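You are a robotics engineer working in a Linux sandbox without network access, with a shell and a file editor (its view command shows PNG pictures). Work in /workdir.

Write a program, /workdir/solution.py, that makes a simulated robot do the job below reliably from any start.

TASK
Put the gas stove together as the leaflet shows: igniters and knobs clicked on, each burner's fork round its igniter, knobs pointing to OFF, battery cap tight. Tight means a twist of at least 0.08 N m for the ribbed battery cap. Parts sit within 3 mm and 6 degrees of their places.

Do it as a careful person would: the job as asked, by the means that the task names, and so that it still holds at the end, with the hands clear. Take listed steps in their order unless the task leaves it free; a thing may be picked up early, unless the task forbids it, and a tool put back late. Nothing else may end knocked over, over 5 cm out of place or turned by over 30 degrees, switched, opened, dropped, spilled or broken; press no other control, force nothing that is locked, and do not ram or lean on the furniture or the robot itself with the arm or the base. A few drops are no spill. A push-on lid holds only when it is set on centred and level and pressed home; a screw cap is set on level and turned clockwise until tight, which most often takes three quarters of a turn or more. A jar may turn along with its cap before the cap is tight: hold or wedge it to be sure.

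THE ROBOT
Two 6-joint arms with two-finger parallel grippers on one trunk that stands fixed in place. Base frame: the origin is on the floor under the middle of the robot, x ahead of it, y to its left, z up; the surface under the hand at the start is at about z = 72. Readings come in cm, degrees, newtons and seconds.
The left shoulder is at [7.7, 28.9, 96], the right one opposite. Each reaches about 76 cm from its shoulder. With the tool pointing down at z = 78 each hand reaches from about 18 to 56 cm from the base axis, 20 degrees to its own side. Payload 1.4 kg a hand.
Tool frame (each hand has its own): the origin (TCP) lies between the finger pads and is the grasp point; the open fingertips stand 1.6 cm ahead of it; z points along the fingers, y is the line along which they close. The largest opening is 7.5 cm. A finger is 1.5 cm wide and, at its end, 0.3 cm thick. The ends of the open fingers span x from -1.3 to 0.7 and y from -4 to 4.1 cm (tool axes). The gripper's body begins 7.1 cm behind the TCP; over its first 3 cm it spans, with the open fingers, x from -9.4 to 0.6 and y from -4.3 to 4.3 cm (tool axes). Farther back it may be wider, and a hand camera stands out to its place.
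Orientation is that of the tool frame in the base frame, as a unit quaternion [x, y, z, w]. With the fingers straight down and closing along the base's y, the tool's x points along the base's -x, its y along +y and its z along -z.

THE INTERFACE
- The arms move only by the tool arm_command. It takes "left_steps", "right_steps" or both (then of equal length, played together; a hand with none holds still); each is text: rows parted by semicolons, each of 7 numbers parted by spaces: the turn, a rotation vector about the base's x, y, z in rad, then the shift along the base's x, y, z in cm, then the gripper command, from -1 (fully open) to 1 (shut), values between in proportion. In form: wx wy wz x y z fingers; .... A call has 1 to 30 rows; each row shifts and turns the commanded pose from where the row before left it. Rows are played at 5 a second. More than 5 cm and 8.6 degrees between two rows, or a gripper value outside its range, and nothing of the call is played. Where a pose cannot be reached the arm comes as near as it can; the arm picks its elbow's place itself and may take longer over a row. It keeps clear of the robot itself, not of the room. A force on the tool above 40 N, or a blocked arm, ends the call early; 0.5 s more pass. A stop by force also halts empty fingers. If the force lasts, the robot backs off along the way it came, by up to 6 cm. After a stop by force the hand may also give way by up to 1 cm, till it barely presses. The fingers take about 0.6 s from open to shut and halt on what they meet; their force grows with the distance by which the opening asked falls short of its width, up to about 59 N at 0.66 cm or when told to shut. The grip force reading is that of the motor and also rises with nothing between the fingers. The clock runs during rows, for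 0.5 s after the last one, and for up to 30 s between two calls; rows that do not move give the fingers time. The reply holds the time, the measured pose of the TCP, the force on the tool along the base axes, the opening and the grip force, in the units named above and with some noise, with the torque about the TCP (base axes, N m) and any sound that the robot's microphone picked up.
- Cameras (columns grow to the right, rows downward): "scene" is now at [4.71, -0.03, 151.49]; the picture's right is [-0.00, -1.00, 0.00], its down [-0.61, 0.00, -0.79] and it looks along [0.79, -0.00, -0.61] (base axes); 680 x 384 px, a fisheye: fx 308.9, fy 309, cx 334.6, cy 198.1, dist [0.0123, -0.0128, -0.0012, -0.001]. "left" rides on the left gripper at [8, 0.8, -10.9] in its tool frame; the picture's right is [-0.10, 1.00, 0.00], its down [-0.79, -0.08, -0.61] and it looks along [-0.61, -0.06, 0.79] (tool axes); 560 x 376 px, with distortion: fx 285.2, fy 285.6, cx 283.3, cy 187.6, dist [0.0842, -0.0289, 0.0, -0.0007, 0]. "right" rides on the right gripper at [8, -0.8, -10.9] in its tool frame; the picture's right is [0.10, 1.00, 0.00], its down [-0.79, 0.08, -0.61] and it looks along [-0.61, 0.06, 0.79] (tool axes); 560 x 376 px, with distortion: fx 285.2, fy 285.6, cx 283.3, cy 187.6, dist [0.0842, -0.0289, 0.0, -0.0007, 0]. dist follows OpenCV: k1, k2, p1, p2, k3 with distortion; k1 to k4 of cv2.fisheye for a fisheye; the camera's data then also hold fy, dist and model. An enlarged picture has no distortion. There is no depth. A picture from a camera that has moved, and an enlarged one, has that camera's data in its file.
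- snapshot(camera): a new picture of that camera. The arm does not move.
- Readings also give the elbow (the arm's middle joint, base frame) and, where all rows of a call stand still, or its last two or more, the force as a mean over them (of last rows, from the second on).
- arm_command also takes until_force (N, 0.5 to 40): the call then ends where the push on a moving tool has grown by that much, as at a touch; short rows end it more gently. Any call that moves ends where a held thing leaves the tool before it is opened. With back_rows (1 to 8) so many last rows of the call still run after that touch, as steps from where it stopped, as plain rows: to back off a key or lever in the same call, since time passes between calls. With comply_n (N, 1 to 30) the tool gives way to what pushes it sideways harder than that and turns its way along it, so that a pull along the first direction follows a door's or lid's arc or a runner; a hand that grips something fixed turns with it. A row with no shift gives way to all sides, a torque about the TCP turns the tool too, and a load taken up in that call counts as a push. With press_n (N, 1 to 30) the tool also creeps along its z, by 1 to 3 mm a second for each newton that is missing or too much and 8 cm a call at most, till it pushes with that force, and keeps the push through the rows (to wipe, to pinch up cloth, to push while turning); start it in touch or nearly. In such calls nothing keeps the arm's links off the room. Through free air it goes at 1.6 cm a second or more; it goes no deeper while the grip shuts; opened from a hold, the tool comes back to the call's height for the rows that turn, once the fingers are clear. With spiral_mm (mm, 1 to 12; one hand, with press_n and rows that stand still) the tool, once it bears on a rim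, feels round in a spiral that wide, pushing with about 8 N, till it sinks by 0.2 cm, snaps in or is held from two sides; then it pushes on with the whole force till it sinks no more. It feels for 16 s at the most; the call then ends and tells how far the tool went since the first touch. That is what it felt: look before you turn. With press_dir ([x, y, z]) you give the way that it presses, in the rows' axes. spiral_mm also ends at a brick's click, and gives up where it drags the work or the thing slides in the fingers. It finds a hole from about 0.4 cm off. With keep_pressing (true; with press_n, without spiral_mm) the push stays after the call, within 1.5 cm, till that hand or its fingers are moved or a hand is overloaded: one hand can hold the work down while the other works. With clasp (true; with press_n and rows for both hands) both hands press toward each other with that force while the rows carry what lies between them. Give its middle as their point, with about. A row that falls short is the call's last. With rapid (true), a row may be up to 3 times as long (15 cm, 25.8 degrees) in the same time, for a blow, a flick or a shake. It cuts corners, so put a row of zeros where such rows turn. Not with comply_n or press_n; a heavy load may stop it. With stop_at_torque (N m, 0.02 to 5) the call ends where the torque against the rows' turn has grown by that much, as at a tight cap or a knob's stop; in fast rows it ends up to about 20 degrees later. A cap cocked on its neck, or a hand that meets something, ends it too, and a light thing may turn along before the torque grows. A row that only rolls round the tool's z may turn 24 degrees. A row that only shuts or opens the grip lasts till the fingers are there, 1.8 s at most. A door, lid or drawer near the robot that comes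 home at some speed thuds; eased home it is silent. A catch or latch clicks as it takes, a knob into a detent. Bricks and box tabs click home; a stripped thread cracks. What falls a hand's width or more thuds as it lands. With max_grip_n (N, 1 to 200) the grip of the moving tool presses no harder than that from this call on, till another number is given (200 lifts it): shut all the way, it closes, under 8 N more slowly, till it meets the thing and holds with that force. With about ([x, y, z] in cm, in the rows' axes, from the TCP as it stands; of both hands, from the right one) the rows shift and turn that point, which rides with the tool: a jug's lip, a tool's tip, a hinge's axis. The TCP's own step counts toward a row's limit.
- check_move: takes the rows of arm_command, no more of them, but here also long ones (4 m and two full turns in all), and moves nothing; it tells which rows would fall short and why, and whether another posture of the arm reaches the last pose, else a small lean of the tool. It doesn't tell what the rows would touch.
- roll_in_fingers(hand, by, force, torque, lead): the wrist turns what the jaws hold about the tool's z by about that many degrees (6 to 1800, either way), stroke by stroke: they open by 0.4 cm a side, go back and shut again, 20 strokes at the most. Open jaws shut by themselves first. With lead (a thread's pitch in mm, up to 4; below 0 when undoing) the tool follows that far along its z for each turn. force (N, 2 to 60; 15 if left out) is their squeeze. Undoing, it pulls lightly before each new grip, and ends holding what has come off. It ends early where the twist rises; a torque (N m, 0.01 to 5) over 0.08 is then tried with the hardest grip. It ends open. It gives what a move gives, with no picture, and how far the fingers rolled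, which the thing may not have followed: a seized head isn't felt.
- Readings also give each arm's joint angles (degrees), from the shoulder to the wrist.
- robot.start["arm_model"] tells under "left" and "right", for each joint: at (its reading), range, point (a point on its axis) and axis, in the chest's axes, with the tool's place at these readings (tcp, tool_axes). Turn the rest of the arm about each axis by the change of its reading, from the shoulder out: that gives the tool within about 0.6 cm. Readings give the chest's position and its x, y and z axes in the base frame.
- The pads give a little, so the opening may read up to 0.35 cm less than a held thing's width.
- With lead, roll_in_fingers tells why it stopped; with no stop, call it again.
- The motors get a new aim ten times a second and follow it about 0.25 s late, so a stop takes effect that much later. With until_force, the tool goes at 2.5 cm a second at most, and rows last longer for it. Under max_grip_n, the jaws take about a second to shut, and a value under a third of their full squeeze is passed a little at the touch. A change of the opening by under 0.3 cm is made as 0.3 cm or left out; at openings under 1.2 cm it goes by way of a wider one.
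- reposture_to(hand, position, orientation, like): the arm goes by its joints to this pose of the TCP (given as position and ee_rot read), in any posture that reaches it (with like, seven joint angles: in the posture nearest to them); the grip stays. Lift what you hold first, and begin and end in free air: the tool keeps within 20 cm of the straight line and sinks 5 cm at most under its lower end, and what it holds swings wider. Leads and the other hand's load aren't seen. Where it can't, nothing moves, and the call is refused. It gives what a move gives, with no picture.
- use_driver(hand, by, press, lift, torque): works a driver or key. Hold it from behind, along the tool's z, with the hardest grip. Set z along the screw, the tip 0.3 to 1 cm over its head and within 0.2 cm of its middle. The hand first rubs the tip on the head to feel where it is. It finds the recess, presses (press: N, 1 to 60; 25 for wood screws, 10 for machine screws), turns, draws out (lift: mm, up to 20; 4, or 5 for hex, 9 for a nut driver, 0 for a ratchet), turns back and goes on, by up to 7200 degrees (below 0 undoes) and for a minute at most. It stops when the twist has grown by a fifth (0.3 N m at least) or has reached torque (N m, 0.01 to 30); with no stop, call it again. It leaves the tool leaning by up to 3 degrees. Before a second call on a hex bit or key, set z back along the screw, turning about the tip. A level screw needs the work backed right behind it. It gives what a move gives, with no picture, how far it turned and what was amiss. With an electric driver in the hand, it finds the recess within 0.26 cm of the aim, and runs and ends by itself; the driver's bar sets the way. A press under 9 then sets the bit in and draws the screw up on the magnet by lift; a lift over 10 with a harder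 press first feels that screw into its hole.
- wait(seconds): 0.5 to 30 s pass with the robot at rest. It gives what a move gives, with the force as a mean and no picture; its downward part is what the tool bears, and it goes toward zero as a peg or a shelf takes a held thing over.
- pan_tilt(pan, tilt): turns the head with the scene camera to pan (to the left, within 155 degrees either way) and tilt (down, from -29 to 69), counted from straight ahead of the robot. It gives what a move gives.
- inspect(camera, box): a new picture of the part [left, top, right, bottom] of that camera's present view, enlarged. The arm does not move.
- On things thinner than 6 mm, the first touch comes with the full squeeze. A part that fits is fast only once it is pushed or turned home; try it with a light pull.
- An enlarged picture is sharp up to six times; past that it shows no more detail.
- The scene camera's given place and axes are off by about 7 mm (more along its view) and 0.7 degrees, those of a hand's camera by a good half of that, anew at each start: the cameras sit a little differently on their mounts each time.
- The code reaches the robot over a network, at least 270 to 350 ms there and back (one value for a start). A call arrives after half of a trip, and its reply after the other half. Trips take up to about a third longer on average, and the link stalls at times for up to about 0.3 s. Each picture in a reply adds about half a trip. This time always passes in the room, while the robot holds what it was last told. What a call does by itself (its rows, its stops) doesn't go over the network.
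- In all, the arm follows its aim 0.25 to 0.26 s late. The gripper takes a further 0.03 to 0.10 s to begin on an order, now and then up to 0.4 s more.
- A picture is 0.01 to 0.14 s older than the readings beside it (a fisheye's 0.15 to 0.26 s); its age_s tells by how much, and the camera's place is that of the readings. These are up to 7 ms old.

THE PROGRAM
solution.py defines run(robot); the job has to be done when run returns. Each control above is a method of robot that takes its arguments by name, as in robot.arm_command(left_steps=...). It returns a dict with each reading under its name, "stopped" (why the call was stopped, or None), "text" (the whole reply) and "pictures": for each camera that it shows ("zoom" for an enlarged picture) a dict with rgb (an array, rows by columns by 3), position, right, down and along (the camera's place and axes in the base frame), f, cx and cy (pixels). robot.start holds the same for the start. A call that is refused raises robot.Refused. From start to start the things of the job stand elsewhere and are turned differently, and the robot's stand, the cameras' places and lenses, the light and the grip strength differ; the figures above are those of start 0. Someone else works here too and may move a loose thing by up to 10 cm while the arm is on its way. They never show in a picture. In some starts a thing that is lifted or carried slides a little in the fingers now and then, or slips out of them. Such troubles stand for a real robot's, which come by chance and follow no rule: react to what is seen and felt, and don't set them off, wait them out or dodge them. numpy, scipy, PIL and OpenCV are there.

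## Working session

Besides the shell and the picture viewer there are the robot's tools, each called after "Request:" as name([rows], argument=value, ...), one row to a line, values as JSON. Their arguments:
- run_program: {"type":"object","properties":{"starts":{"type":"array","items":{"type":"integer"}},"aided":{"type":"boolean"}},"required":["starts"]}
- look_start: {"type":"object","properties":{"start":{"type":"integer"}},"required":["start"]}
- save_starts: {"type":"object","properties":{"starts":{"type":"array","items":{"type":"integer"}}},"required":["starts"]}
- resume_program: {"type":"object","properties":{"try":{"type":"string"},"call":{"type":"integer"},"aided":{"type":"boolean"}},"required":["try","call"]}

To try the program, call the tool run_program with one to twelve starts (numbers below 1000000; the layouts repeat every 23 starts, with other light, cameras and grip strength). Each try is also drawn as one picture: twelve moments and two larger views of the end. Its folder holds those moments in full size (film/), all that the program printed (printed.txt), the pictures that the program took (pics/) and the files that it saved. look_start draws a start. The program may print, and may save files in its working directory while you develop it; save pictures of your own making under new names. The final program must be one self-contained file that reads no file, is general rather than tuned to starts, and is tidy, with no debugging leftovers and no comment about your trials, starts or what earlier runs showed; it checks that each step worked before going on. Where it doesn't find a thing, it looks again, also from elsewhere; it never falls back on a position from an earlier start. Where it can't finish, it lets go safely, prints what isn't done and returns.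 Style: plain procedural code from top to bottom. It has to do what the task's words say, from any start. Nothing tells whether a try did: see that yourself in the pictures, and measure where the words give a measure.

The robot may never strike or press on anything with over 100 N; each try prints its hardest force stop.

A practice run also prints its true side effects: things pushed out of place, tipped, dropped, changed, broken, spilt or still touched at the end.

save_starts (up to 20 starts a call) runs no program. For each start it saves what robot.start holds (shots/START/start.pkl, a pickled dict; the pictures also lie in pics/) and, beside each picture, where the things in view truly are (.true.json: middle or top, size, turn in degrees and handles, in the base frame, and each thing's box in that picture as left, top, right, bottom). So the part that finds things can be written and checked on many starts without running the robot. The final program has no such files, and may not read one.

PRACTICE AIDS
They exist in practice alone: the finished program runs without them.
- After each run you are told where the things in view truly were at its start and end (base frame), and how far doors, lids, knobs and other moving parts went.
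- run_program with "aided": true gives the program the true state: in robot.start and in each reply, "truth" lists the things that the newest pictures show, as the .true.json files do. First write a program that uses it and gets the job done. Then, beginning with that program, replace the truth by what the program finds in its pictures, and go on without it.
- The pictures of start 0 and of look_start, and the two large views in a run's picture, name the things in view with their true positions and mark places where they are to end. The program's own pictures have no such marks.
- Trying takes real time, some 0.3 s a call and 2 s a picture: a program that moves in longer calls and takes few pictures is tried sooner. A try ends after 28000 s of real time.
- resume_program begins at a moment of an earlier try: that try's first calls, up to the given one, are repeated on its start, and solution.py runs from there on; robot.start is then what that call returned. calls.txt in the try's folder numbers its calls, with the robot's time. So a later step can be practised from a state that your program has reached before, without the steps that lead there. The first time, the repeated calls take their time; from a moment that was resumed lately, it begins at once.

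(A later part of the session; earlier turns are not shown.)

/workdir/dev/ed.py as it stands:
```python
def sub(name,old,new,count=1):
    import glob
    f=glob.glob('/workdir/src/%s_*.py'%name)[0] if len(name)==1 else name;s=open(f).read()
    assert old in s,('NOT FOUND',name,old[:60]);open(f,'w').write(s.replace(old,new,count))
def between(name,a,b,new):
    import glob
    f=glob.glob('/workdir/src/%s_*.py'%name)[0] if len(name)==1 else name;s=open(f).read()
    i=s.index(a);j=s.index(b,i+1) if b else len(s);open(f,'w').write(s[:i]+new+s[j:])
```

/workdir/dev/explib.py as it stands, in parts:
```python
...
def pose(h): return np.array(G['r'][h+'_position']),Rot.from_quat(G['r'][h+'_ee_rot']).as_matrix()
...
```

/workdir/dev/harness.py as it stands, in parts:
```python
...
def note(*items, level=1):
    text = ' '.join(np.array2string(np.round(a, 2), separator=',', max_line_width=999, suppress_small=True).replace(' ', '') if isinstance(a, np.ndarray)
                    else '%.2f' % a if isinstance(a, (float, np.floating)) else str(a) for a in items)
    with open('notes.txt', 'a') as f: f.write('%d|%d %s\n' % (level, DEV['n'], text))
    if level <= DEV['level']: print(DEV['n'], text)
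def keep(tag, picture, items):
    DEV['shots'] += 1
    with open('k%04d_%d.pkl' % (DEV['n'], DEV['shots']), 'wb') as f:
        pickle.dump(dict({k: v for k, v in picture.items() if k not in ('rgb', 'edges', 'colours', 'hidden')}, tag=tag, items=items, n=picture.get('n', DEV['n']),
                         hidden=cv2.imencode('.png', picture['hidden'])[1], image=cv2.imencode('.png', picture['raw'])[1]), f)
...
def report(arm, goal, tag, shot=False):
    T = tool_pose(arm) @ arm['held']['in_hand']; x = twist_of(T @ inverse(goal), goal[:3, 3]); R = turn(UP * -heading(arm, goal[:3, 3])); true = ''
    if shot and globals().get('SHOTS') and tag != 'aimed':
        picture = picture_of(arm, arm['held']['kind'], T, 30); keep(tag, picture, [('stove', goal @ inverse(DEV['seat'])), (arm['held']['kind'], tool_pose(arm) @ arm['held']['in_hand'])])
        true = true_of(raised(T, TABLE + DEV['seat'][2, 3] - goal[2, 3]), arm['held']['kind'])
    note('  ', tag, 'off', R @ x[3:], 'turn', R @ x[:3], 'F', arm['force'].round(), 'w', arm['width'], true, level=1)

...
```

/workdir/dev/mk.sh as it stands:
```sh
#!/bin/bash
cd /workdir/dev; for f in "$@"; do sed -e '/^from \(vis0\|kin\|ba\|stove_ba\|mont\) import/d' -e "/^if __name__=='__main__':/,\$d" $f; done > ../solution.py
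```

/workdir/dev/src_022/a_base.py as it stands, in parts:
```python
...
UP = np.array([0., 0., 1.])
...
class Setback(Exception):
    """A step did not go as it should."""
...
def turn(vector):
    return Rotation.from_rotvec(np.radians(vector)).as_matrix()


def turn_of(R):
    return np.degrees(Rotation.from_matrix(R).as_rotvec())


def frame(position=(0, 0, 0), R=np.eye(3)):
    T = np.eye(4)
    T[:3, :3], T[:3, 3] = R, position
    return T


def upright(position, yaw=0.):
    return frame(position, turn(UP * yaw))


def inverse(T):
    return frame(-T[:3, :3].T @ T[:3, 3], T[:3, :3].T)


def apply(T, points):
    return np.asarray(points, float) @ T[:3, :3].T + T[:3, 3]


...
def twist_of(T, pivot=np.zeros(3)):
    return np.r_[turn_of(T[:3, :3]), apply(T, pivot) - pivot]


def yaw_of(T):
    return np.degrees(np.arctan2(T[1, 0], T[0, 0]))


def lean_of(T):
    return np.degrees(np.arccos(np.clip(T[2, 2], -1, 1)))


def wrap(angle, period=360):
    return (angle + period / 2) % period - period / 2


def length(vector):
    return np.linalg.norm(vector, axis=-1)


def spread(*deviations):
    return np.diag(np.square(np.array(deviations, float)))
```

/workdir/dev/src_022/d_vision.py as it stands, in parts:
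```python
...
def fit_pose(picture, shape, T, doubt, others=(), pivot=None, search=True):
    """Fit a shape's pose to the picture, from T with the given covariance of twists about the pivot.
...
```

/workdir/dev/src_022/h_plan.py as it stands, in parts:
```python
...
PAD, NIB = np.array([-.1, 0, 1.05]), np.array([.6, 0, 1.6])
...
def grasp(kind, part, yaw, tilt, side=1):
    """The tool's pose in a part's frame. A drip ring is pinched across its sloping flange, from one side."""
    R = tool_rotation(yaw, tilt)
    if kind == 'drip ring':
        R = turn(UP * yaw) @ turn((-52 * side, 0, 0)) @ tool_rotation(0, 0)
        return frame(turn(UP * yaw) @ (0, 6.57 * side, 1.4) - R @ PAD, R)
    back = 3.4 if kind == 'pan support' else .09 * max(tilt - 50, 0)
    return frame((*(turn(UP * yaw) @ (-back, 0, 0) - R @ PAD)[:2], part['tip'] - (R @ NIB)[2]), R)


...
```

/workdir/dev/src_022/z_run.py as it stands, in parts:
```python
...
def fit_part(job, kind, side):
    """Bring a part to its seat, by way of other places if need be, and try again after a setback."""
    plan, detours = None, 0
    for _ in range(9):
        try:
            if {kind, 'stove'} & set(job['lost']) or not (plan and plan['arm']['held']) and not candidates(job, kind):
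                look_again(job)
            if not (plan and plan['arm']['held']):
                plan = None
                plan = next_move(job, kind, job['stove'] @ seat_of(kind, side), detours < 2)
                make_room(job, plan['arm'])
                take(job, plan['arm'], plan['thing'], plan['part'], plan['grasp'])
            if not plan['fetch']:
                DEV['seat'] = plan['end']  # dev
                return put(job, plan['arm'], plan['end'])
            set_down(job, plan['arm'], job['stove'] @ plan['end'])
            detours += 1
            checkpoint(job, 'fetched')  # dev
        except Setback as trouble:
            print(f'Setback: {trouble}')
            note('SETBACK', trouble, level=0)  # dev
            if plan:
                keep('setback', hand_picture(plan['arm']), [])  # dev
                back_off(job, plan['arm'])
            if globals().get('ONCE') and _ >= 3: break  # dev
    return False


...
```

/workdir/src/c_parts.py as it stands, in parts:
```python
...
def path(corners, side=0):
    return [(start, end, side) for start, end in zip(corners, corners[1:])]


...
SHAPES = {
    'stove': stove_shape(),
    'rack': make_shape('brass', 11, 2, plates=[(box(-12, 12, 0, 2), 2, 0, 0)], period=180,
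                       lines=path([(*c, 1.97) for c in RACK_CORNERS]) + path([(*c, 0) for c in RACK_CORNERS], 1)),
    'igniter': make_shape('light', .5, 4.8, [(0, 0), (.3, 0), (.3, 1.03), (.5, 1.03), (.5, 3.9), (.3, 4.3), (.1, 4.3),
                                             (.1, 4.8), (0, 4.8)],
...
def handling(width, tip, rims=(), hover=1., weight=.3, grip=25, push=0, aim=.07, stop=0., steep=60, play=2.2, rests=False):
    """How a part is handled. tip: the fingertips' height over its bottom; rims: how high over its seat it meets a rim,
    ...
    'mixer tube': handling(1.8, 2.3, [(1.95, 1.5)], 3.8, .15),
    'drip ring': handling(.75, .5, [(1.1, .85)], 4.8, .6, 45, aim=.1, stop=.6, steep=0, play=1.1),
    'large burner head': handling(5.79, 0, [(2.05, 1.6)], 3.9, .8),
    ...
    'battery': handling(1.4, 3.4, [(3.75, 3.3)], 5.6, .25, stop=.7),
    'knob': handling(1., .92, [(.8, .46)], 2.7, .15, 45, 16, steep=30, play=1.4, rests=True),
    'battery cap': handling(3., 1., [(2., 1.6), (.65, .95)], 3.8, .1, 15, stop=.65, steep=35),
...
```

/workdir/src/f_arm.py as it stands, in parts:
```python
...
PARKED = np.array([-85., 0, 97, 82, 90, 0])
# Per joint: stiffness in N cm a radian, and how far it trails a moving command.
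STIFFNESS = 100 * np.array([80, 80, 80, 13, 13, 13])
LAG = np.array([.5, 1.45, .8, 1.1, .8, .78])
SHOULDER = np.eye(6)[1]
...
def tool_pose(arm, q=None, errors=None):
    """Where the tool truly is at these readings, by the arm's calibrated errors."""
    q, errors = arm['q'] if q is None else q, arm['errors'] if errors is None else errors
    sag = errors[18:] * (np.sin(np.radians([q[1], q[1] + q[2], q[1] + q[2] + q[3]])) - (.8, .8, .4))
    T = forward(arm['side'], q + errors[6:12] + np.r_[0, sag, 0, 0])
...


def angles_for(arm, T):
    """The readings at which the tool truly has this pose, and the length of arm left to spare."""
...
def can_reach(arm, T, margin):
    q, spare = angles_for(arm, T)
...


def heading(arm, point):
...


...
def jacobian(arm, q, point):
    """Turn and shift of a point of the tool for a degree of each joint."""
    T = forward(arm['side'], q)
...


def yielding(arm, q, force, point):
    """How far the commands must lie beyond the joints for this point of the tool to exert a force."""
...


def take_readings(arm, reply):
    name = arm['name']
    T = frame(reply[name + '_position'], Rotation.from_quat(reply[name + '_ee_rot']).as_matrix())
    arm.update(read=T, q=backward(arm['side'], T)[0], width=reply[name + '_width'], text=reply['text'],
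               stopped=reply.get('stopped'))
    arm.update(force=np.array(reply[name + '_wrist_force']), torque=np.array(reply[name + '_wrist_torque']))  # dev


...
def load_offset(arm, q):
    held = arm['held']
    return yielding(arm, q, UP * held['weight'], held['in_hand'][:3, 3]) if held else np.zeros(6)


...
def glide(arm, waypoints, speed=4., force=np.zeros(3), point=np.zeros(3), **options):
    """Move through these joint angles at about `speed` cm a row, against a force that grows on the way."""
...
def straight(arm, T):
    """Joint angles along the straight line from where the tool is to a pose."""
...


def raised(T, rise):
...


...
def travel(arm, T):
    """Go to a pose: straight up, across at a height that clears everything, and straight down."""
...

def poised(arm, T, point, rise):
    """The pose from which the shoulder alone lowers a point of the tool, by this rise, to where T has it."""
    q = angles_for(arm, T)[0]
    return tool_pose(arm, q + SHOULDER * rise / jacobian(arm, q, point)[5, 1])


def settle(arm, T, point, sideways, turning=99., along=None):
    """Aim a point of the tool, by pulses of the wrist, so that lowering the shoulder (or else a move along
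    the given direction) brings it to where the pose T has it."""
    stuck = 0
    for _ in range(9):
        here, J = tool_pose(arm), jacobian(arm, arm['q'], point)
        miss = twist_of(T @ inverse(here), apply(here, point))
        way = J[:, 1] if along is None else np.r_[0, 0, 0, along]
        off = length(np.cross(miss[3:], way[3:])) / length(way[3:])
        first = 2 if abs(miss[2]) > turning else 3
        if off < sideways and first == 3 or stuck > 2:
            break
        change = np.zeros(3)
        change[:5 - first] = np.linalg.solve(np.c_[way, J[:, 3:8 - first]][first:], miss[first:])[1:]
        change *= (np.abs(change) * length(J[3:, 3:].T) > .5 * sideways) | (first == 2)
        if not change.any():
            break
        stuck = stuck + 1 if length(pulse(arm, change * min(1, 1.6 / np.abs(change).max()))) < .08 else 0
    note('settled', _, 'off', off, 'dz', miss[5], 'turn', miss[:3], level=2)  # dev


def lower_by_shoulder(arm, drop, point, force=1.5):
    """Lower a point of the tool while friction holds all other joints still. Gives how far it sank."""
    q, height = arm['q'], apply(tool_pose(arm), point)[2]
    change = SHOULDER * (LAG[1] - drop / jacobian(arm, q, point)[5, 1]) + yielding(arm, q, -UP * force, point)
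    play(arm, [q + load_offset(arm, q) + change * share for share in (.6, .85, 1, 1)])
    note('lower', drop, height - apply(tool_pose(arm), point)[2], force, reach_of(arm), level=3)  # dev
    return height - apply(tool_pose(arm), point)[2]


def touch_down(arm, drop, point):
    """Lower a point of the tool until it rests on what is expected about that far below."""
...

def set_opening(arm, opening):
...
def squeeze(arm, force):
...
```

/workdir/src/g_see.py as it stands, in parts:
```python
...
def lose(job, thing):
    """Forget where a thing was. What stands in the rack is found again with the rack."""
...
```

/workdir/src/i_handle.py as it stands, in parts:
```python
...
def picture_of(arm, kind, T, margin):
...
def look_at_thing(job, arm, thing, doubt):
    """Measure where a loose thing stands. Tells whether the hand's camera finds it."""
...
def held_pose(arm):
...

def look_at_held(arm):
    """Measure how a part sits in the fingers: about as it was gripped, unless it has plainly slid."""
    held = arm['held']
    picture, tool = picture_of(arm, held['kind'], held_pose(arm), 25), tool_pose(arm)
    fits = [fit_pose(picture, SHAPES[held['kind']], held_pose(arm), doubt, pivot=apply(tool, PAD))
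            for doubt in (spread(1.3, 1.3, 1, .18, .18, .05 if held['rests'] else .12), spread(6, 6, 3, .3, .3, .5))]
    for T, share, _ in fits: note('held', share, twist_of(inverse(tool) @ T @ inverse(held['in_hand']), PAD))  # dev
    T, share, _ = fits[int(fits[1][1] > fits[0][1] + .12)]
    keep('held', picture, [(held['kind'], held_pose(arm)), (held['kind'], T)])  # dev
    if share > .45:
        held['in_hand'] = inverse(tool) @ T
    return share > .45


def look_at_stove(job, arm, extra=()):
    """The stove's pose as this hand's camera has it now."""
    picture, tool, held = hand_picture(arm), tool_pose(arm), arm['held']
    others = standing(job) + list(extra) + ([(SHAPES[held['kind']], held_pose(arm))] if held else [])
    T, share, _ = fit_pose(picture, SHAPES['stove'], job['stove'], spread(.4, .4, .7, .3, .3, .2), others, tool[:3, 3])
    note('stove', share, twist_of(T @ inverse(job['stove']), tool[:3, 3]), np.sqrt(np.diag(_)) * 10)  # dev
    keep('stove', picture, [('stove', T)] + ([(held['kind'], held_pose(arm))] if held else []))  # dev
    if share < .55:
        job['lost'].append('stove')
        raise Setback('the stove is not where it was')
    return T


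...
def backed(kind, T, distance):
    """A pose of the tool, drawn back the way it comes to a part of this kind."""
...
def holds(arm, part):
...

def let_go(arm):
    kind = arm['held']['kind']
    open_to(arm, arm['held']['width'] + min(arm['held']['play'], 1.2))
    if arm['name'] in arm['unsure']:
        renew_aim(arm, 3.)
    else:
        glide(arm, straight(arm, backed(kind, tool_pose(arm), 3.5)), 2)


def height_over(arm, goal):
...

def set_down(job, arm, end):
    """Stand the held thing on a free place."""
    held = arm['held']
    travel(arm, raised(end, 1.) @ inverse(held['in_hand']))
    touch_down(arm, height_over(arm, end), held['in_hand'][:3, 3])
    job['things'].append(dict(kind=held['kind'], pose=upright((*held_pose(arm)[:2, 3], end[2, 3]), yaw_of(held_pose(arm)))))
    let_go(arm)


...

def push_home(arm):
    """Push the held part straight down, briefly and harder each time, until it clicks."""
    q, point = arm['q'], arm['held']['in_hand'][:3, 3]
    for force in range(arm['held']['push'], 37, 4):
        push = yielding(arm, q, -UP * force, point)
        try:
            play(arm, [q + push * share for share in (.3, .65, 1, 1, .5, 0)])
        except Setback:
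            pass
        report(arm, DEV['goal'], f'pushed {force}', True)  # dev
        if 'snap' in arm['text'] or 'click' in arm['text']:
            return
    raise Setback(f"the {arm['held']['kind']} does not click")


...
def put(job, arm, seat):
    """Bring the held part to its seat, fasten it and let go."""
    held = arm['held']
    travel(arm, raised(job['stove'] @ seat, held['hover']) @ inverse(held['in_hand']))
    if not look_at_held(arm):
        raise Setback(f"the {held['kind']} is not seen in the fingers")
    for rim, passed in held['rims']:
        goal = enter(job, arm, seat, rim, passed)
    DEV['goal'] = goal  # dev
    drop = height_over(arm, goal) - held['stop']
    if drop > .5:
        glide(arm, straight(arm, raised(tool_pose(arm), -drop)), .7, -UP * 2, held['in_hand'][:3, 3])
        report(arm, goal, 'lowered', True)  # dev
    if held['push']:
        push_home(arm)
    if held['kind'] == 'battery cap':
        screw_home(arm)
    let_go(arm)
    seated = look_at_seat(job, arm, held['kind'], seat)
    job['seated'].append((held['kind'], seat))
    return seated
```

```bash
cd /workdir; cat > dev/t27.py <<'E'
import glob,re,sys,numpy as np
np.set_printoptions(precision=2,suppress=True,linewidth=170)
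rows=[]
for d in sorted(sum([glob.glob('runs/%03d_*'%int(a)) for a in sys.argv[1:]],[])):
    for l in open(d+'/notes.txt'):
        m=re.match(r'4\|\d+ glide (\w+) ([\d.]+) (\[.*?\]) (\[.*?\])',l)
        if m: rows.append((d[5:],m[1],float(m[2]),np.array(eval(m[3])),np.array(eval(m[4]))))
print(len(rows))
LAG=np.array([.5,1.45,.8,1.1,.8,.78])
for key in sorted({(r[0],r[1]) for r in rows}):
    R=[r for r in rows if (r[0],r[1])==key and r[2]>28];L=np.array([r[3] for r in R]);E=np.array([r[4] for r in R])
    if len(R)<20: continue
    out=[]
    for j in range(6):
        p=L[:,j]>.9*LAG[j];n=L[:,j]<-.9*LAG[j]
        out.append('%5.2f/%5.2f'%(np.median(E[p,j]) if p.any() else 9,np.median(E[n,j]) if n.any() else 9))
    print(key,len(R),' | '.join(out))
L=np.array([r[3] for r in rows]);E=np.array([r[4] for r in rows]);re_=np.array([r[2] for r in rows])
for lo,hi in ((28,40),(40,50),(50,58),(58,70)):
    out=[]
    for j in range(6):
        s=(re_>lo)&(re_<=hi);p=s&(L[:,j]>.9*LAG[j]);n=s&(L[:,j]<-.9*LAG[j]);z=s&~p&~n
        out.append(' '.join('%5.2f(%.2f)'%(np.median(E[k,j]),np.std(E[k,j])) if k.sum()>2 else '     -     ' for k in (p,z,n)))
    print(lo,hi);print('\n'.join(out))
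E
python dev/t27.py 22 23
```

```text
609
('022_start0', 'left') 53  0.04/ 0.03 | -0.07/ 0.40 |  0.16/ 0.44 |  0.09/-0.01 | -0.10/-0.09 | -0.04/ 0.13
('022_start0', 'right') 38  0.22/-0.20 |  0.18/ 0.29 |  0.20/-0.14 |  0.53/-0.10 | -0.07/-0.06 |  0.09/-0.23
('022_start1', 'right') 48  0.05/-0.23 | -0.24/ 0.46 |  0.23/ 0.74 | -0.21/-0.20 | -0.07/ 0.15 | -0.53/ 0.01
('022_start3', 'left') 61  0.49/-0.20 |  0.28/ 0.30 |  0.05/ 0.12 |  0.47/-0.14 |  0.26/-0.33 |  0.05/ 0.10
('022_start7', 'right') 56  0.38/-0.29 |  0.35/ 0.29 |  0.01/ 0.13 |  0.33/-0.12 | -0.11/ 0.22 | -0.01/ 0.06
('023_start0', 'right') 68  0.29/ 0.04 |  0.35/ 0.41 |  0.21/ 0.33 |  0.18/-0.33 |  0.01/-0.08 |  0.15/-0.04
('023_start1', 'left') 62  0.40/-0.28 |  0.40/ 0.40 |  0.05/-0.04 |  0.56/-0.07 |  0.12/ 0.10 |  0.14/ 0.17
('023_start3', 'left') 29  0.10/-0.17 |  0.26/ 0.24 |  0.11/-0.05 |  0.43/-0.19 |  0.14/-0.06 |  0.07/ 0.20
('023_start7', 'right') 44  0.43/-0.13 |  0.41/ 0.42 |  0.02/ 0.22 |  0.27/ 0.06 | -0.01/ 0.34 |  0.14/ 0.20
28 40
 0.46(0.27)  0.04(0.20) -0.20(0.22)
 0.52(0.23)      -       0.10(0.24)
 0.17(0.47)  0.05(0.29)  0.19(0.27)
 0.43(0.75)      -      -0.25(0.53)
 0.04(0.20) -0.02(0.36) -0.04(0.44)
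 0.02(0.23)  0.07(0.39)  0.10(0.25)
40 50
 0.28(0.39) -0.01(0.22) -0.30(0.25)
 0.30(0.48) -0.35(0.41)  0.32(1.00)
 0.11(0.44)  0.20(0.67)  0.15(0.68)
 0.79(1.09) -0.25(0.46) -0.13(0.50)
 0.02(0.28) -0.08(0.37) -0.08(0.44)
 0.06(0.31)  0.01(0.33)  0.03(0.19)
50 58
 0.29(0.25) -0.02(0.11) -0.09(0.22)
 0.10(0.41)  0.17(0.19)  0.37(0.27)
 0.04(0.51)  0.05(0.13)  0.20(0.94)
 0.25(0.71)      -      -0.04(0.64)
-0.06(0.20)  0.03(0.14) -0.04(0.46)
-0.03(0.16)  0.01(0.21)  0.08(0.37)
58 70
 0.14(0.28) -0.01(0.11) -0.23(0.11)
 0.00(0.48)  0.01(0.27)  0.55(0.36)
 0.02(0.69) -0.04(0.40)  0.54(0.90)
 0.01(0.71)  0.53(0.25) -0.03(0.60)
 0.03(0.34)  0.00(0.14)  0.03(0.23)
-0.42(0.38)  0.04(0.14) -0.05(0.19)
```

```bash
cd /workdir; cp -r src dev/src_023; cat > /tmp/e.py <<'E'
import sys;sys.path.insert(0,'/workdir/dev')
from ed import *
sub('f','''# Per joint: stiffness in N cm a radian, and how far it trails a moving command.
STIFFNESS = 100 * np.array([80, 80, 80, 13, 13, 13])
LAG = np.array([.5, 1.45, .8, 1.1, .8, .78])''','''# Per joint: stiffness in N cm a radian, how far it trails a moving command, and how far it sags.
STIFFNESS = 100 * np.array([80, 80, 80, 13, 13, 13])
LAG, SAG = np.array([.4, 1.45, .8, 1., .8, .78]), np.array([0, .33, .15, 0, 0, 0])''')
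sub('f','''    return yielding(arm, q, UP * held['weight'], held['in_hand'][:3, 3]) if held else np.zeros(6)''',
'''    return yielding(arm, q, UP * held['weight'], held['in_hand'][:3, 3]) - SAG if held else -SAG''')
between('f','def poised','def settle','''def poise(arm, T, point):
    """Go to where the shoulder alone can lower a point of the tool to where the pose T has it."""
    q = angles_for(arm, T)[0]
    glide(arm, straight(arm, tool_pose(arm, q + SHOULDER * .9 / jacobian(arm, q, point)[5, 1])), 2)
    height = apply(tool_pose(arm), point)[2] - apply(T, point)[2]
    if height < .4:
        lower_by_shoulder(arm, height - .9, point, 0.)


''')
sub('f',"change = SHOULDER * (LAG[1] - drop / jacobian","change = SHOULDER * (np.sign(drop) * LAG[1] - drop / jacobian")
sub('c',"handling(1., .92, [(.8, .46)]","handling(1., 1.13, [(.8, .46)]")
sub('c',"handling(.75, .5, [(1.1, .85)]","handling(.8, .5, [(1.1, .9)]")
sub('h',"(0, 6.57 * side, 1.4)","(0, 6.5 * side, 1.34)")
between('i','def look_at_held','def look_at_stove','''def look_at_held(arm):
    """Measure how a part sits in the fingers: about as it was gripped, unless it has plainly slid."""
    held = arm['held']
    picture, tool = picture_of(arm, held['kind'], held_pose(arm), 25), tool_pose(arm)
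    firm = spread(1.3, 1.3, 1, .18, .18, .05 if held['rests'] else .12)
    T, share = held_pose(arm), 0
    for doubt in (firm, spread(6, 6, 3, .3, .3, .5), spread(18, 18, 8, .4, .4, .6)):
        if share < .8:
            fit = fit_pose(picture, SHAPES[held['kind']], held_pose(arm), doubt, pivot=apply(tool, PAD))
            note('held', fit[1], twist_of(inverse(tool) @ fit[0] @ inverse(held['in_hand']), PAD))  # dev
            T, share = fit[:2] if fit[1] > share + .12 else (T, share)
    keep('held', picture, [(held['kind'], held_pose(arm)), (held['kind'], T)])  # dev
    if share > .5:
        held['in_hand'] = inverse(tool) @ T
    return share > .5


''')
between('i','def take','def let_go','''def reach_under(arm, T):
    """Slide the open fingers along their length onto a drip ring's flange."""
    for _ in range(4):
        short = (inverse(tool_pose(arm)) @ T)[2, 3]
        note('short', short)  # dev
        if short < .12:
            return
        glide(arm, straight(arm, T @ frame(UP * .3)), 2)
        settle(arm, T, PAD, .2, along=T[:3, 2])


def take(job, arm, thing, part, G):
    """Come over a thing, look at it on the way down, grip it and lift it."""
    kind, planned, ring = thing['kind'], thing['pose'], thing['kind'] == 'drip ring'
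    over = lambda rise: backed(kind, thing['pose'] @ G, rise)
    set_opening(arm, part['width'] + part['play'])
    travel(arm, over(SHAPES[kind]['height'] - part['tip'] + 2.2))
    if not look_at_thing(job, arm, thing, spread(1.5, 1.5, 7, .7, .7, .5) if ring else spread(.4, .4, 7, .7, .7, .15)):
        lose(job, thing)
        raise Setback(f'the {kind} is not where it was')
    if abs(wrap(yaw_of(thing['pose']) - yaw_of(planned))) > 20:
        raise Setback(f'the {kind} is turned another way')
    if length(thing['pose'][:2, 3] - planned[:2, 3]) > 1:
        glide(arm, straight(arm, over(SHAPES[kind]['height'] - part['tip'] + 1.5)), 2)
    glide(arm, straight(arm, over(1.4)), 2) if ring else poise(arm, over(0), PAD)
    if not look_at_thing(job, arm, thing, thing['doubt'] + spread(.2, .2, .3, .08, .08, .2 if ring else .06)):
        raise Setback(f'the {kind} is not seen well')
    if ring:
        reach_under(arm, over(0))
    else:
        settle(arm, over(0), PAD, .15)
        drop = apply(tool_pose(arm), PAD)[2] - apply(over(0), PAD)[2]
        if part['rests']:
            touch_down(arm, drop, PAD)
        elif drop > .25:
            lower_by_shoulder(arm, drop, PAD, .7)
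    note('down', twist_of(tool_pose(arm) @ inverse(over(0)), over(0)[:3, 3]), arm['force'])  # dev
    if length(apply(tool_pose(arm), PAD) - apply(over(0), PAD)) > .9:
        raise Setback(f'the fingers do not get round the {kind}')
    squeeze(arm, part['grip'])
    gap = apply(tool_pose(arm), NIB)[2] - thing['pose'][2, 3] - part['tip']
    in_hand = inverse(tool_pose(arm)) @ raised(thing['pose'], gap * part['rests'])
    note('gripped', arm['width'], twist_of(in_hand @ G, PAD), 'gap', gap)  # dev
    in_hand[1, 3] -= apply(in_hand, apply(G, PAD))[1]
    if not holds(arm, part):
        raise Setback(f'the {kind} is not in the fingers')
    arm['held'] = dict(part, kind=kind, in_hand=in_hand, gripped=in_hand, depth=G[2, 3],
                       source=None if 'slot' in thing else thing['pose'])
    job['things'] = [other for other in job['things'] if other is not thing]
    job['slots'] = [slot for slot in job['slots'] if slot != thing.get('slot')]
    glide(arm, straight(arm, raised(tool_pose(arm), 3)), 1.5)


''')
between('i','def set_down','def push_home','''def lowest_point(arm, in_hand):
    """The point of the held part, in the tool's frame, that hangs lowest."""
    points = apply(in_hand, SHAPES[arm['held']['kind']]['points'])
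    return points[np.argmin(apply(tool_pose(arm), points)[:, 2])]


def set_down(job, arm, end):
    """Stand the held thing on a free place. If it hangs askew, it comes level as it touches."""
    held = arm['held']
    hand = end @ inverse(held['gripped'])
    hang = end[2, 3] - apply(hand @ held['in_hand'], SHAPES[held['kind']]['points'])[:, 2].min()
    travel(arm, raised(hand, 1 + max(hang, 0)))
    touch_down(arm, tool_pose(arm)[2, 3] - hand[2, 3], held['gripped'][:3, 3])
    T = tool_pose(arm) @ held['gripped']
    job['things'].append(dict(kind=held['kind'], pose=upright((*T[:2, 3], end[2, 3]), yaw_of(T))))
    let_go(arm)


def enter(job, arm, seat, rim, passed):
    """Lower the held part past a rim. Where it lands on the rim, that touch tells how far it is from
    the camera, and the next try is aimed anew. Gives the seat's pose."""
    held, shape = arm['held'], SHAPES[arm['held']['kind']]
    goal = look_at_stove(job, arm) @ seat
    for nudge in ((0, 0), (0, 0), (.2, 0), (-.2, 0), (0, .15), (0, -.15), (.4, 0), (-.4, 0)):
        aside = frame(turn(UP * heading(arm, goal[:3, 3])) @ (*nudge, 0))
        aim, point = raised(aside @ goal, rim) @ inverse(held['in_hand']), held['in_hand'][:3, 3]
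        if height_over(arm, goal) > rim + 1 or lean_of(inverse(goal) @ held_pose(arm)) > 4:
            poise(arm, aim, point)
        settle(arm, aim, point, held['aim'], min(1, 4 / shape['radius']) if shape['period'] else 99)
        report(arm, goal, 'aimed', True)  # dev
        lower_by_shoulder(arm, height_over(arm, goal) - rim + .75, point, 2.5)
        goal = look_at_stove(job, arm) @ seat
        if passed < height_over(arm, goal) < rim - .1:
            lower_by_shoulder(arm, .5, point, 2.5)
        report(arm, goal, 'entered', True)  # dev
        if height_over(arm, goal) < passed:
            return goal
        ray = apply(tool_pose(arm), point) - apply(tool_pose(arm), arm['mount'][:3, 3])
        farther = np.clip(.85 * (rim - height_over(arm, goal)) / ray[2], -.04, .04)
        held['in_hand'] = frame(tool_pose(arm)[:3, :3].T @ ray * farther) @ held['in_hand']
        glide(arm, straight(arm, raised(tool_pose(arm), 2)), 1.5)
        look_at_held(arm)
    raise Setback(f"the {held['kind']} does not go into its place")


''')
between('i','def lowest_point','def set_down','')
sub('i','''    if not look_at_held(arm):
        raise Setback(f"the {held['kind']} is not seen in the fingers")
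''','''    seen, slid = look_at_held(arm), length(turn_of(held['in_hand'][:3, :3] @ held['gripped'][:3, :3].T))
    if held['source'] is not None and not (seen and slid < 10 and can_reach(arm, job['stove'] @ seat @ inverse(held['in_hand']), .8)):
        set_down(job, arm, held['source'])
        raise Setback(f"the {held['kind']} has slid in the fingers")
''')
sub('z',"            if globals().get('ONCE') and _ >= 3: break  # dev","            if globals().get('ONCE') and _ >= 5: break  # dev")
E
python /tmp/e.py; python dev/build.py SHOTS=1 ONCE=1 --level 0 "ONLY={3:(4,14,17,18),7:(5,14,17,19),0:(4,14,17,19),1:(5,14,17,18)}"
```

```text
built 1622 lines
```

Request:
run_program(starts=[0,1,3,7], aided=true)

```text
start 0: the program ran to its end; ended at 611 s after 277 calls; force stops 0; side effects: none; picture: runs/024_start0/film.png
truly, at the start (base frame, cm): cream gas stove middle [61.2, 4.7, 75.9], turned -85.0 degrees; brass mixer tube middle [36.6, 14.8, 74.6], turned -75.0 degrees; drip ring middle [41.0, 45.6, 72.9], turned -88.0 degrees; large burner head middle [58.4, 33.6, 73.4], turned -64.0 degrees; large flame ring middle [49.2, 33.0, 72.6], turned -89.0 degrees; large burner cap middle [37.1, 31.5, 72.7], turned -92.0 degrees; black pan support middle [62.6, 52.5, 74.4], turned -97.0 degrees; chrome knob bezel middle [34.8, 23.2, 72.4], turned -78.0 degrees; brass mixer tube middle [41.9, -4.5, 74.6], turned -75.0 degrees; drip ring middle [44.8, -42.6, 72.9], turned -107.0 degrees; small burner head middle [56.9, -28.3, 73.4], turned -82.0 degrees; small flame ring middle [46.8, -23.9, 72.6], turned -99.0 degrees; small burner cap middle [36.7, -22.2, 72.7], turned -84.0 degrees; black pan support middle [64.9, -43.3, 74.4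], turned -92.0 degrees; chrome knob bezel middle [39.3, -14.3, 72.4], turned -102.0 degrees; green igniter battery middle [39.3, 5.1, 75.1], turned -75.0 degrees
truly, at the end (base frame, cm): cream gas stove middle [61.2, 4.7, 75.9], turned -85.0 degrees; brass mixer tube middle [36.6, 14.8, 74.6], turned -75.0 degrees; drip ring middle [63.6, 16.1, 78.0], turned -91.0 degrees; large burner head middle [58.4, 33.6, 73.4], turned -64.0 degrees; large flame ring middle [49.2, 33.0, 72.6], turned -89.0 degrees; large burner cap middle [37.1, 31.5, 72.7], turned -92.0 degrees; black pan support middle [62.6, 52.5, 74.4], turned -97.0 degrees; chrome knob bezel middle [34.8, 23.2, 72.4], turned -78.0 degrees; brass mixer tube middle [41.9, -4.5, 74.6], turned -75.0 degrees; drip ring middle [44.8, -42.6, 72.9], turned -107.0 degrees; small burner head middle [56.9, -28.3, 73.4], turned -82.0 degrees; small flame ring middle [46.8, -23.9, 72.6], turned -99.0 degrees; small burner cap middle [36.7, -22.2, 72.7], turned -84.0 degrees; black pan support middle [65.4, -3.9, 80.6], turned 5.0 degrees; chrome knob bezel middle [39.3, -14.3, 72.4], turned -102.0 degrees; black stove knob middle [69.7, 36.3, 73.3], turned -119.0 degrees
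38 ==  4 drip ring -1 t 184
78 ==  14 battery 0 t 296
102 ==  17 battery cap 0 t 374
119 ==  fetched t 434
244 ==  19 pan support 1 t 1044
276 ==  end t 1148

start 1: the program ran to its end; ended at 1135 s after 455 calls; force stops 0; side effects: none; picture: runs/024_start1/film.png
truly, at the start (base frame, cm): cream gas stove middle [62.5, 2.9, 75.9], turned -91.0 degrees; brass mixer tube middle [38.3, 13.1, 74.6], turned -74.0 degrees; drip ring middle [39.9, 48.6, 72.9], turned -92.0 degrees; large burner head middle [55.8, 35.7, 73.4], turned -80.0 degrees; large flame ring middle [46.2, 29.8, 72.6], turned -105.0 degrees; large burner cap middle [35.9, 36.1, 72.7], turned -111.0 degrees; black pan support middle [64.3, 51.0, 74.4], turned -96.0 degrees; chrome knob bezel middle [36.2, 20.5, 72.4], turned -107.0 degrees; brass mixer tube middle [43.8, -6.1, 74.6], turned -74.0 degrees; drip ring middle [42.9, -40.2, 72.9], turned -106.0 degrees; small burner head middle [55.9, -24.2, 73.4], turned -113.0 degrees; small flame ring middle [47.5, -25.1, 72.6], turned -119.0 degrees; small burner cap middle [39.7, -26.0, 72.7], turned -121.0 degrees; black pan support middle [62.3, -38.4, 74.4], turned -88.0 degrees; chrome knob bezel middle [37.8, -18.0, 72.4], turned -95.0 degrees; green igniter battery middle [41.0, 3.5, 75.1], turned -74.0 degrees
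truly, at the end (base frame, cm): cream gas stove middle [62.5, 2.9, 75.9], turned -91.0 degrees; brass mixer tube middle [38.3, 13.1, 74.6], turned -74.0 degrees; drip ring middle [39.9, 48.6, 72.9], turned -92.0 degrees; large burner head middle [55.8, 35.7, 73.4], turned -80.0 degrees; large flame ring middle [46.2, 29.8, 72.6], turned -105.0 degrees; large burner cap middle [35.9, 36.1, 72.7], turned -111.0 degrees; black pan support middle [65.0, 14.3, 80.6], turned 179.0 degrees; chrome knob bezel middle [36.2, 20.5, 72.4], turned -107.0 degrees; brass mixer tube middle [43.8, -6.1, 74.6], turned -74.0 degrees; drip ring middle [65.7, -6.1, 78.0], turned -171.0 degrees; small burner head middle [55.9, -24.2, 73.4], turned -113.0 degrees; small flame ring middle [47.5, -25.1, 72.6], turned -119.0 degrees; small burner cap middle [39.7, -26.0, 72.7], turned -121.0 degrees; black pan support middle [62.3, -38.4, 74.4], turned -88.0 degrees; chrome knob bezel middle [37.8, -18.0, 72.4], turned -95.0 degrees; black stove knob middle [64.5, 32.8, 73.3], turned -161.0 degrees
38 ==  5 drip ring 1 t 184
Setback: the drip ring has slid in the fingers
56 SETBACK the drip ring has slid in the fingers
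94 ==  14 battery 0 t 363
119 ==  17 battery cap 0 t 451
Setback: stopped in row 10 (right hand): the held thing left the tool; the commanded pose is now the measured one
231 SETBACK stopped in row 10 (right hand): the held thing left the tool; the commanded pose is now the measured one
Setback: no battery cap is to be seen
273 SETBACK no battery cap is to be seen
Setback: no battery cap is to be seen
308 SETBACK no battery cap is to be seen
Setback: no battery cap is to be seen
343 SETBACK no battery cap is to be seen
Setback: no battery cap is to be seen
378 SETBACK no battery cap is to be seen
Setback: no battery cap is to be seen
413 SETBACK no battery cap is to be seen
Not done: battery cap
413 ==  18 pan support -1 t 1711
Not done: pan support
454 ==  end t 1814

start 3: the program ran to its end; ended at 711 s after 328 calls; force stops 0; side effects: none; picture: runs/024_start3/film.png
truly, at the start (base frame, cm): cream gas stove middle [57.3, 2.6, 75.9], turned -92.0 degrees; brass mixer tube middle [39.4, 14.0, 74.6], turned -98.0 degrees; drip ring middle [41.2, 48.8, 72.9], turned -94.0 degrees; large flame ring middle [48.9, 31.5, 72.6], turned -107.0 degrees; large burner cap middle [39.5, 36.2, 72.7], turned -93.0 degrees; black pan support middle [61.6, 52.4, 74.4], turned -75.0 degrees; chrome knob bezel middle [38.3, 22.9, 72.4], turned -62.0 degrees; brass mixer tube middle [36.6, -5.8, 74.6], turned -98.0 degrees; drip ring middle [41.9, -38.8, 72.9], turned -74.0 degrees; small burner head middle [60.2, -28.1, 73.4], turned -90.0 degrees; small flame ring middle [47.7, -24.4, 72.6], turned -86.0 degrees; small burner cap middle [35.4, -22.1, 72.7], turned -87.0 degrees; black pan support middle [61.3, -42.4, 74.4], turned -98.0 degrees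; chrome knob bezel middle [35.1, -14.7, 72.4], turned -85.0 degrees; green igniter battery middle [38.0, 4.1, 75.1], turned -98.0 degrees; white igniter middle [38.7, 9.1, 75.4], turned -98.0 degrees
truly, at the end (base frame, cm): cream gas stove middle [57.3, 2.6, 75.9], turned -92.0 degrees; brass mixer tube middle [39.4, 14.0, 74.6], turned -98.0 degrees; drip ring middle [61.2, 13.5, 78.0], turned -69.0 degrees; large burner head middle [58.6, 31.5, 73.4], turned -78.0 degrees; large flame ring middle [48.9, 31.5, 72.6], turned -107.0 degrees; large burner cap middle [39.5, 36.2, 72.7], turned -93.0 degrees; black pan support middle [61.1, 13.6, 80.6], turned 178.0 degrees; chrome knob bezel middle [38.3, 22.9, 72.4], turned -62.0 degrees; brass mixer tube middle [36.6, -5.8, 74.6], turned -98.0 degrees; drip ring middle [41.9, -38.8, 72.9], turned -74.0 degrees; small burner head middle [57.6, -25.8, 73.4], turned -89.0 degrees; small flame ring middle [47.7, -24.4, 72.6], turned -86.0 degrees; small burner cap middle [35.4, -22.1, 72.7], turned -87.0 degrees; black pan support middle [61.3, -42.4, 74.4], turned -98.0 degrees; chrome knob bezel middle [35.1, -14.7, 72.4], turned -85.0 degrees; black stove knob middle [72.7, 37.4, 73.3], turned -118.0 degrees
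38 ==  4 drip ring -1 t 182
Setback: the drip ring has slid in the fingers
58 SETBACK the drip ring has slid in the fingers
94 ==  14 battery 0 t 364
122 ==  17 battery cap 0 t 450
136 ==  fetched t 505
Setback: the fingers do not get round the battery cap
144 SETBACK the fingers do not get round the battery cap
Setback: the battery cap is not where it was
151 SETBACK the battery cap is not where it was
Setback: the battery cap is not seen well
167 SETBACK the battery cap is not seen well
186 ==  fetched t 661
Setback: stopped in row 14 (left hand): the held thing left the tool; the commanded pose is now the measured one
298 SETBACK stopped in row 14 (left hand): the held thing left the tool; the commanded pose is now the measured one
Not done: battery cap
303 ==  18 pan support -1 t 1253
327 ==  end t 1327

start 7: the program ran to its end; ended at 628 s after 285 calls; force stops 0; side effects: none; picture: runs/024_start7/film.png
truly, at the start (base frame, cm): cream gas stove middle [58.7, 2.0, 75.9], turned -92.0 degrees; brass mixer tube middle [38.0, 15.3, 74.6], turned -97.0 degrees; drip ring middle [44.4, 49.8, 72.9], turned -129.0 degrees; large burner head middle [60.5, 33.4, 73.4], turned -98.0 degrees; large flame ring middle [50.4, 35.5, 72.6], turned -91.0 degrees; large burner cap middle [38.8, 34.7, 72.7], turned -106.0 degrees; black pan support middle [68.7, 49.5, 74.4], turned -96.0 degrees; chrome knob bezel middle [35.7, 27.1, 72.4], turned -93.0 degrees; brass mixer tube middle [35.5, -4.5, 74.6], turned -97.0 degrees; drip ring middle [38.6, -34.8, 72.9], turned -90.0 degrees; small burner head middle [61.0, -24.7, 73.4], turned -89.0 degrees; small flame ring middle [50.8, -24.7, 72.6], turned -70.0 degrees; small burner cap middle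 [36.2, -22.0, 72.7], turned -71.0 degrees; black pan support middle [61.5, -40.0, 74.4], turned -82.0 degrees; chrome knob bezel middle [37.0, -12.8, 72.4], turned -77.0 degrees; green igniter battery middle [36.8, 5.4, 75.1], turned -97.0 degrees
truly, at the end (base frame, cm): cream gas stove middle [58.7, 2.0, 75.9], turned -92.0 degrees; brass mixer tube middle [37.9, 15.4, 74.6], turned -97.0 degrees; drip ring middle [44.4, 49.8, 72.9], turned -129.0 degrees; large burner head middle [60.5, 33.4, 73.4], turned -98.0 degrees; large flame ring middle [50.4, 35.5, 72.6], turned -91.0 degrees; large burner cap middle [38.8, 34.7, 72.7], turned -106.0 degrees; black pan support middle [68.7, 49.5, 74.4], turned -96.0 degrees; chrome knob bezel middle [35.7, 27.1, 72.4], turned -93.0 degrees; brass mixer tube middle [35.5, -4.5, 74.6], turned -97.0 degrees; drip ring middle [61.9, -7.0, 78.0], turned -172.0 degrees; small burner head middle [61.0, -24.7, 73.4], turned -89.0 degrees; small flame ring middle [50.8, -24.7, 72.6], turned -70.0 degrees; small burner cap middle [36.2, -22.0, 72.7], turned -71.0 degrees; black pan support middle [61.9, -7.0, 80.6], turned -2.0 degrees; chrome knob bezel middle [37.0, -12.8, 72.4], turned -77.0 degrees; black stove knob middle [69.1, 30.0, 73.3], turned -116.0 degrees
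38 ==  5 drip ring 1 t 181
Setback: the drip ring has slid in the fingers
58 SETBACK the drip ring has slid in the fingers
99 ==  14 battery 0 t 362
126 ==  17 battery cap 0 t 450
142 ==  fetched t 511
252 ==  19 pan support 1 t 1115
284 ==  end t 1222
```

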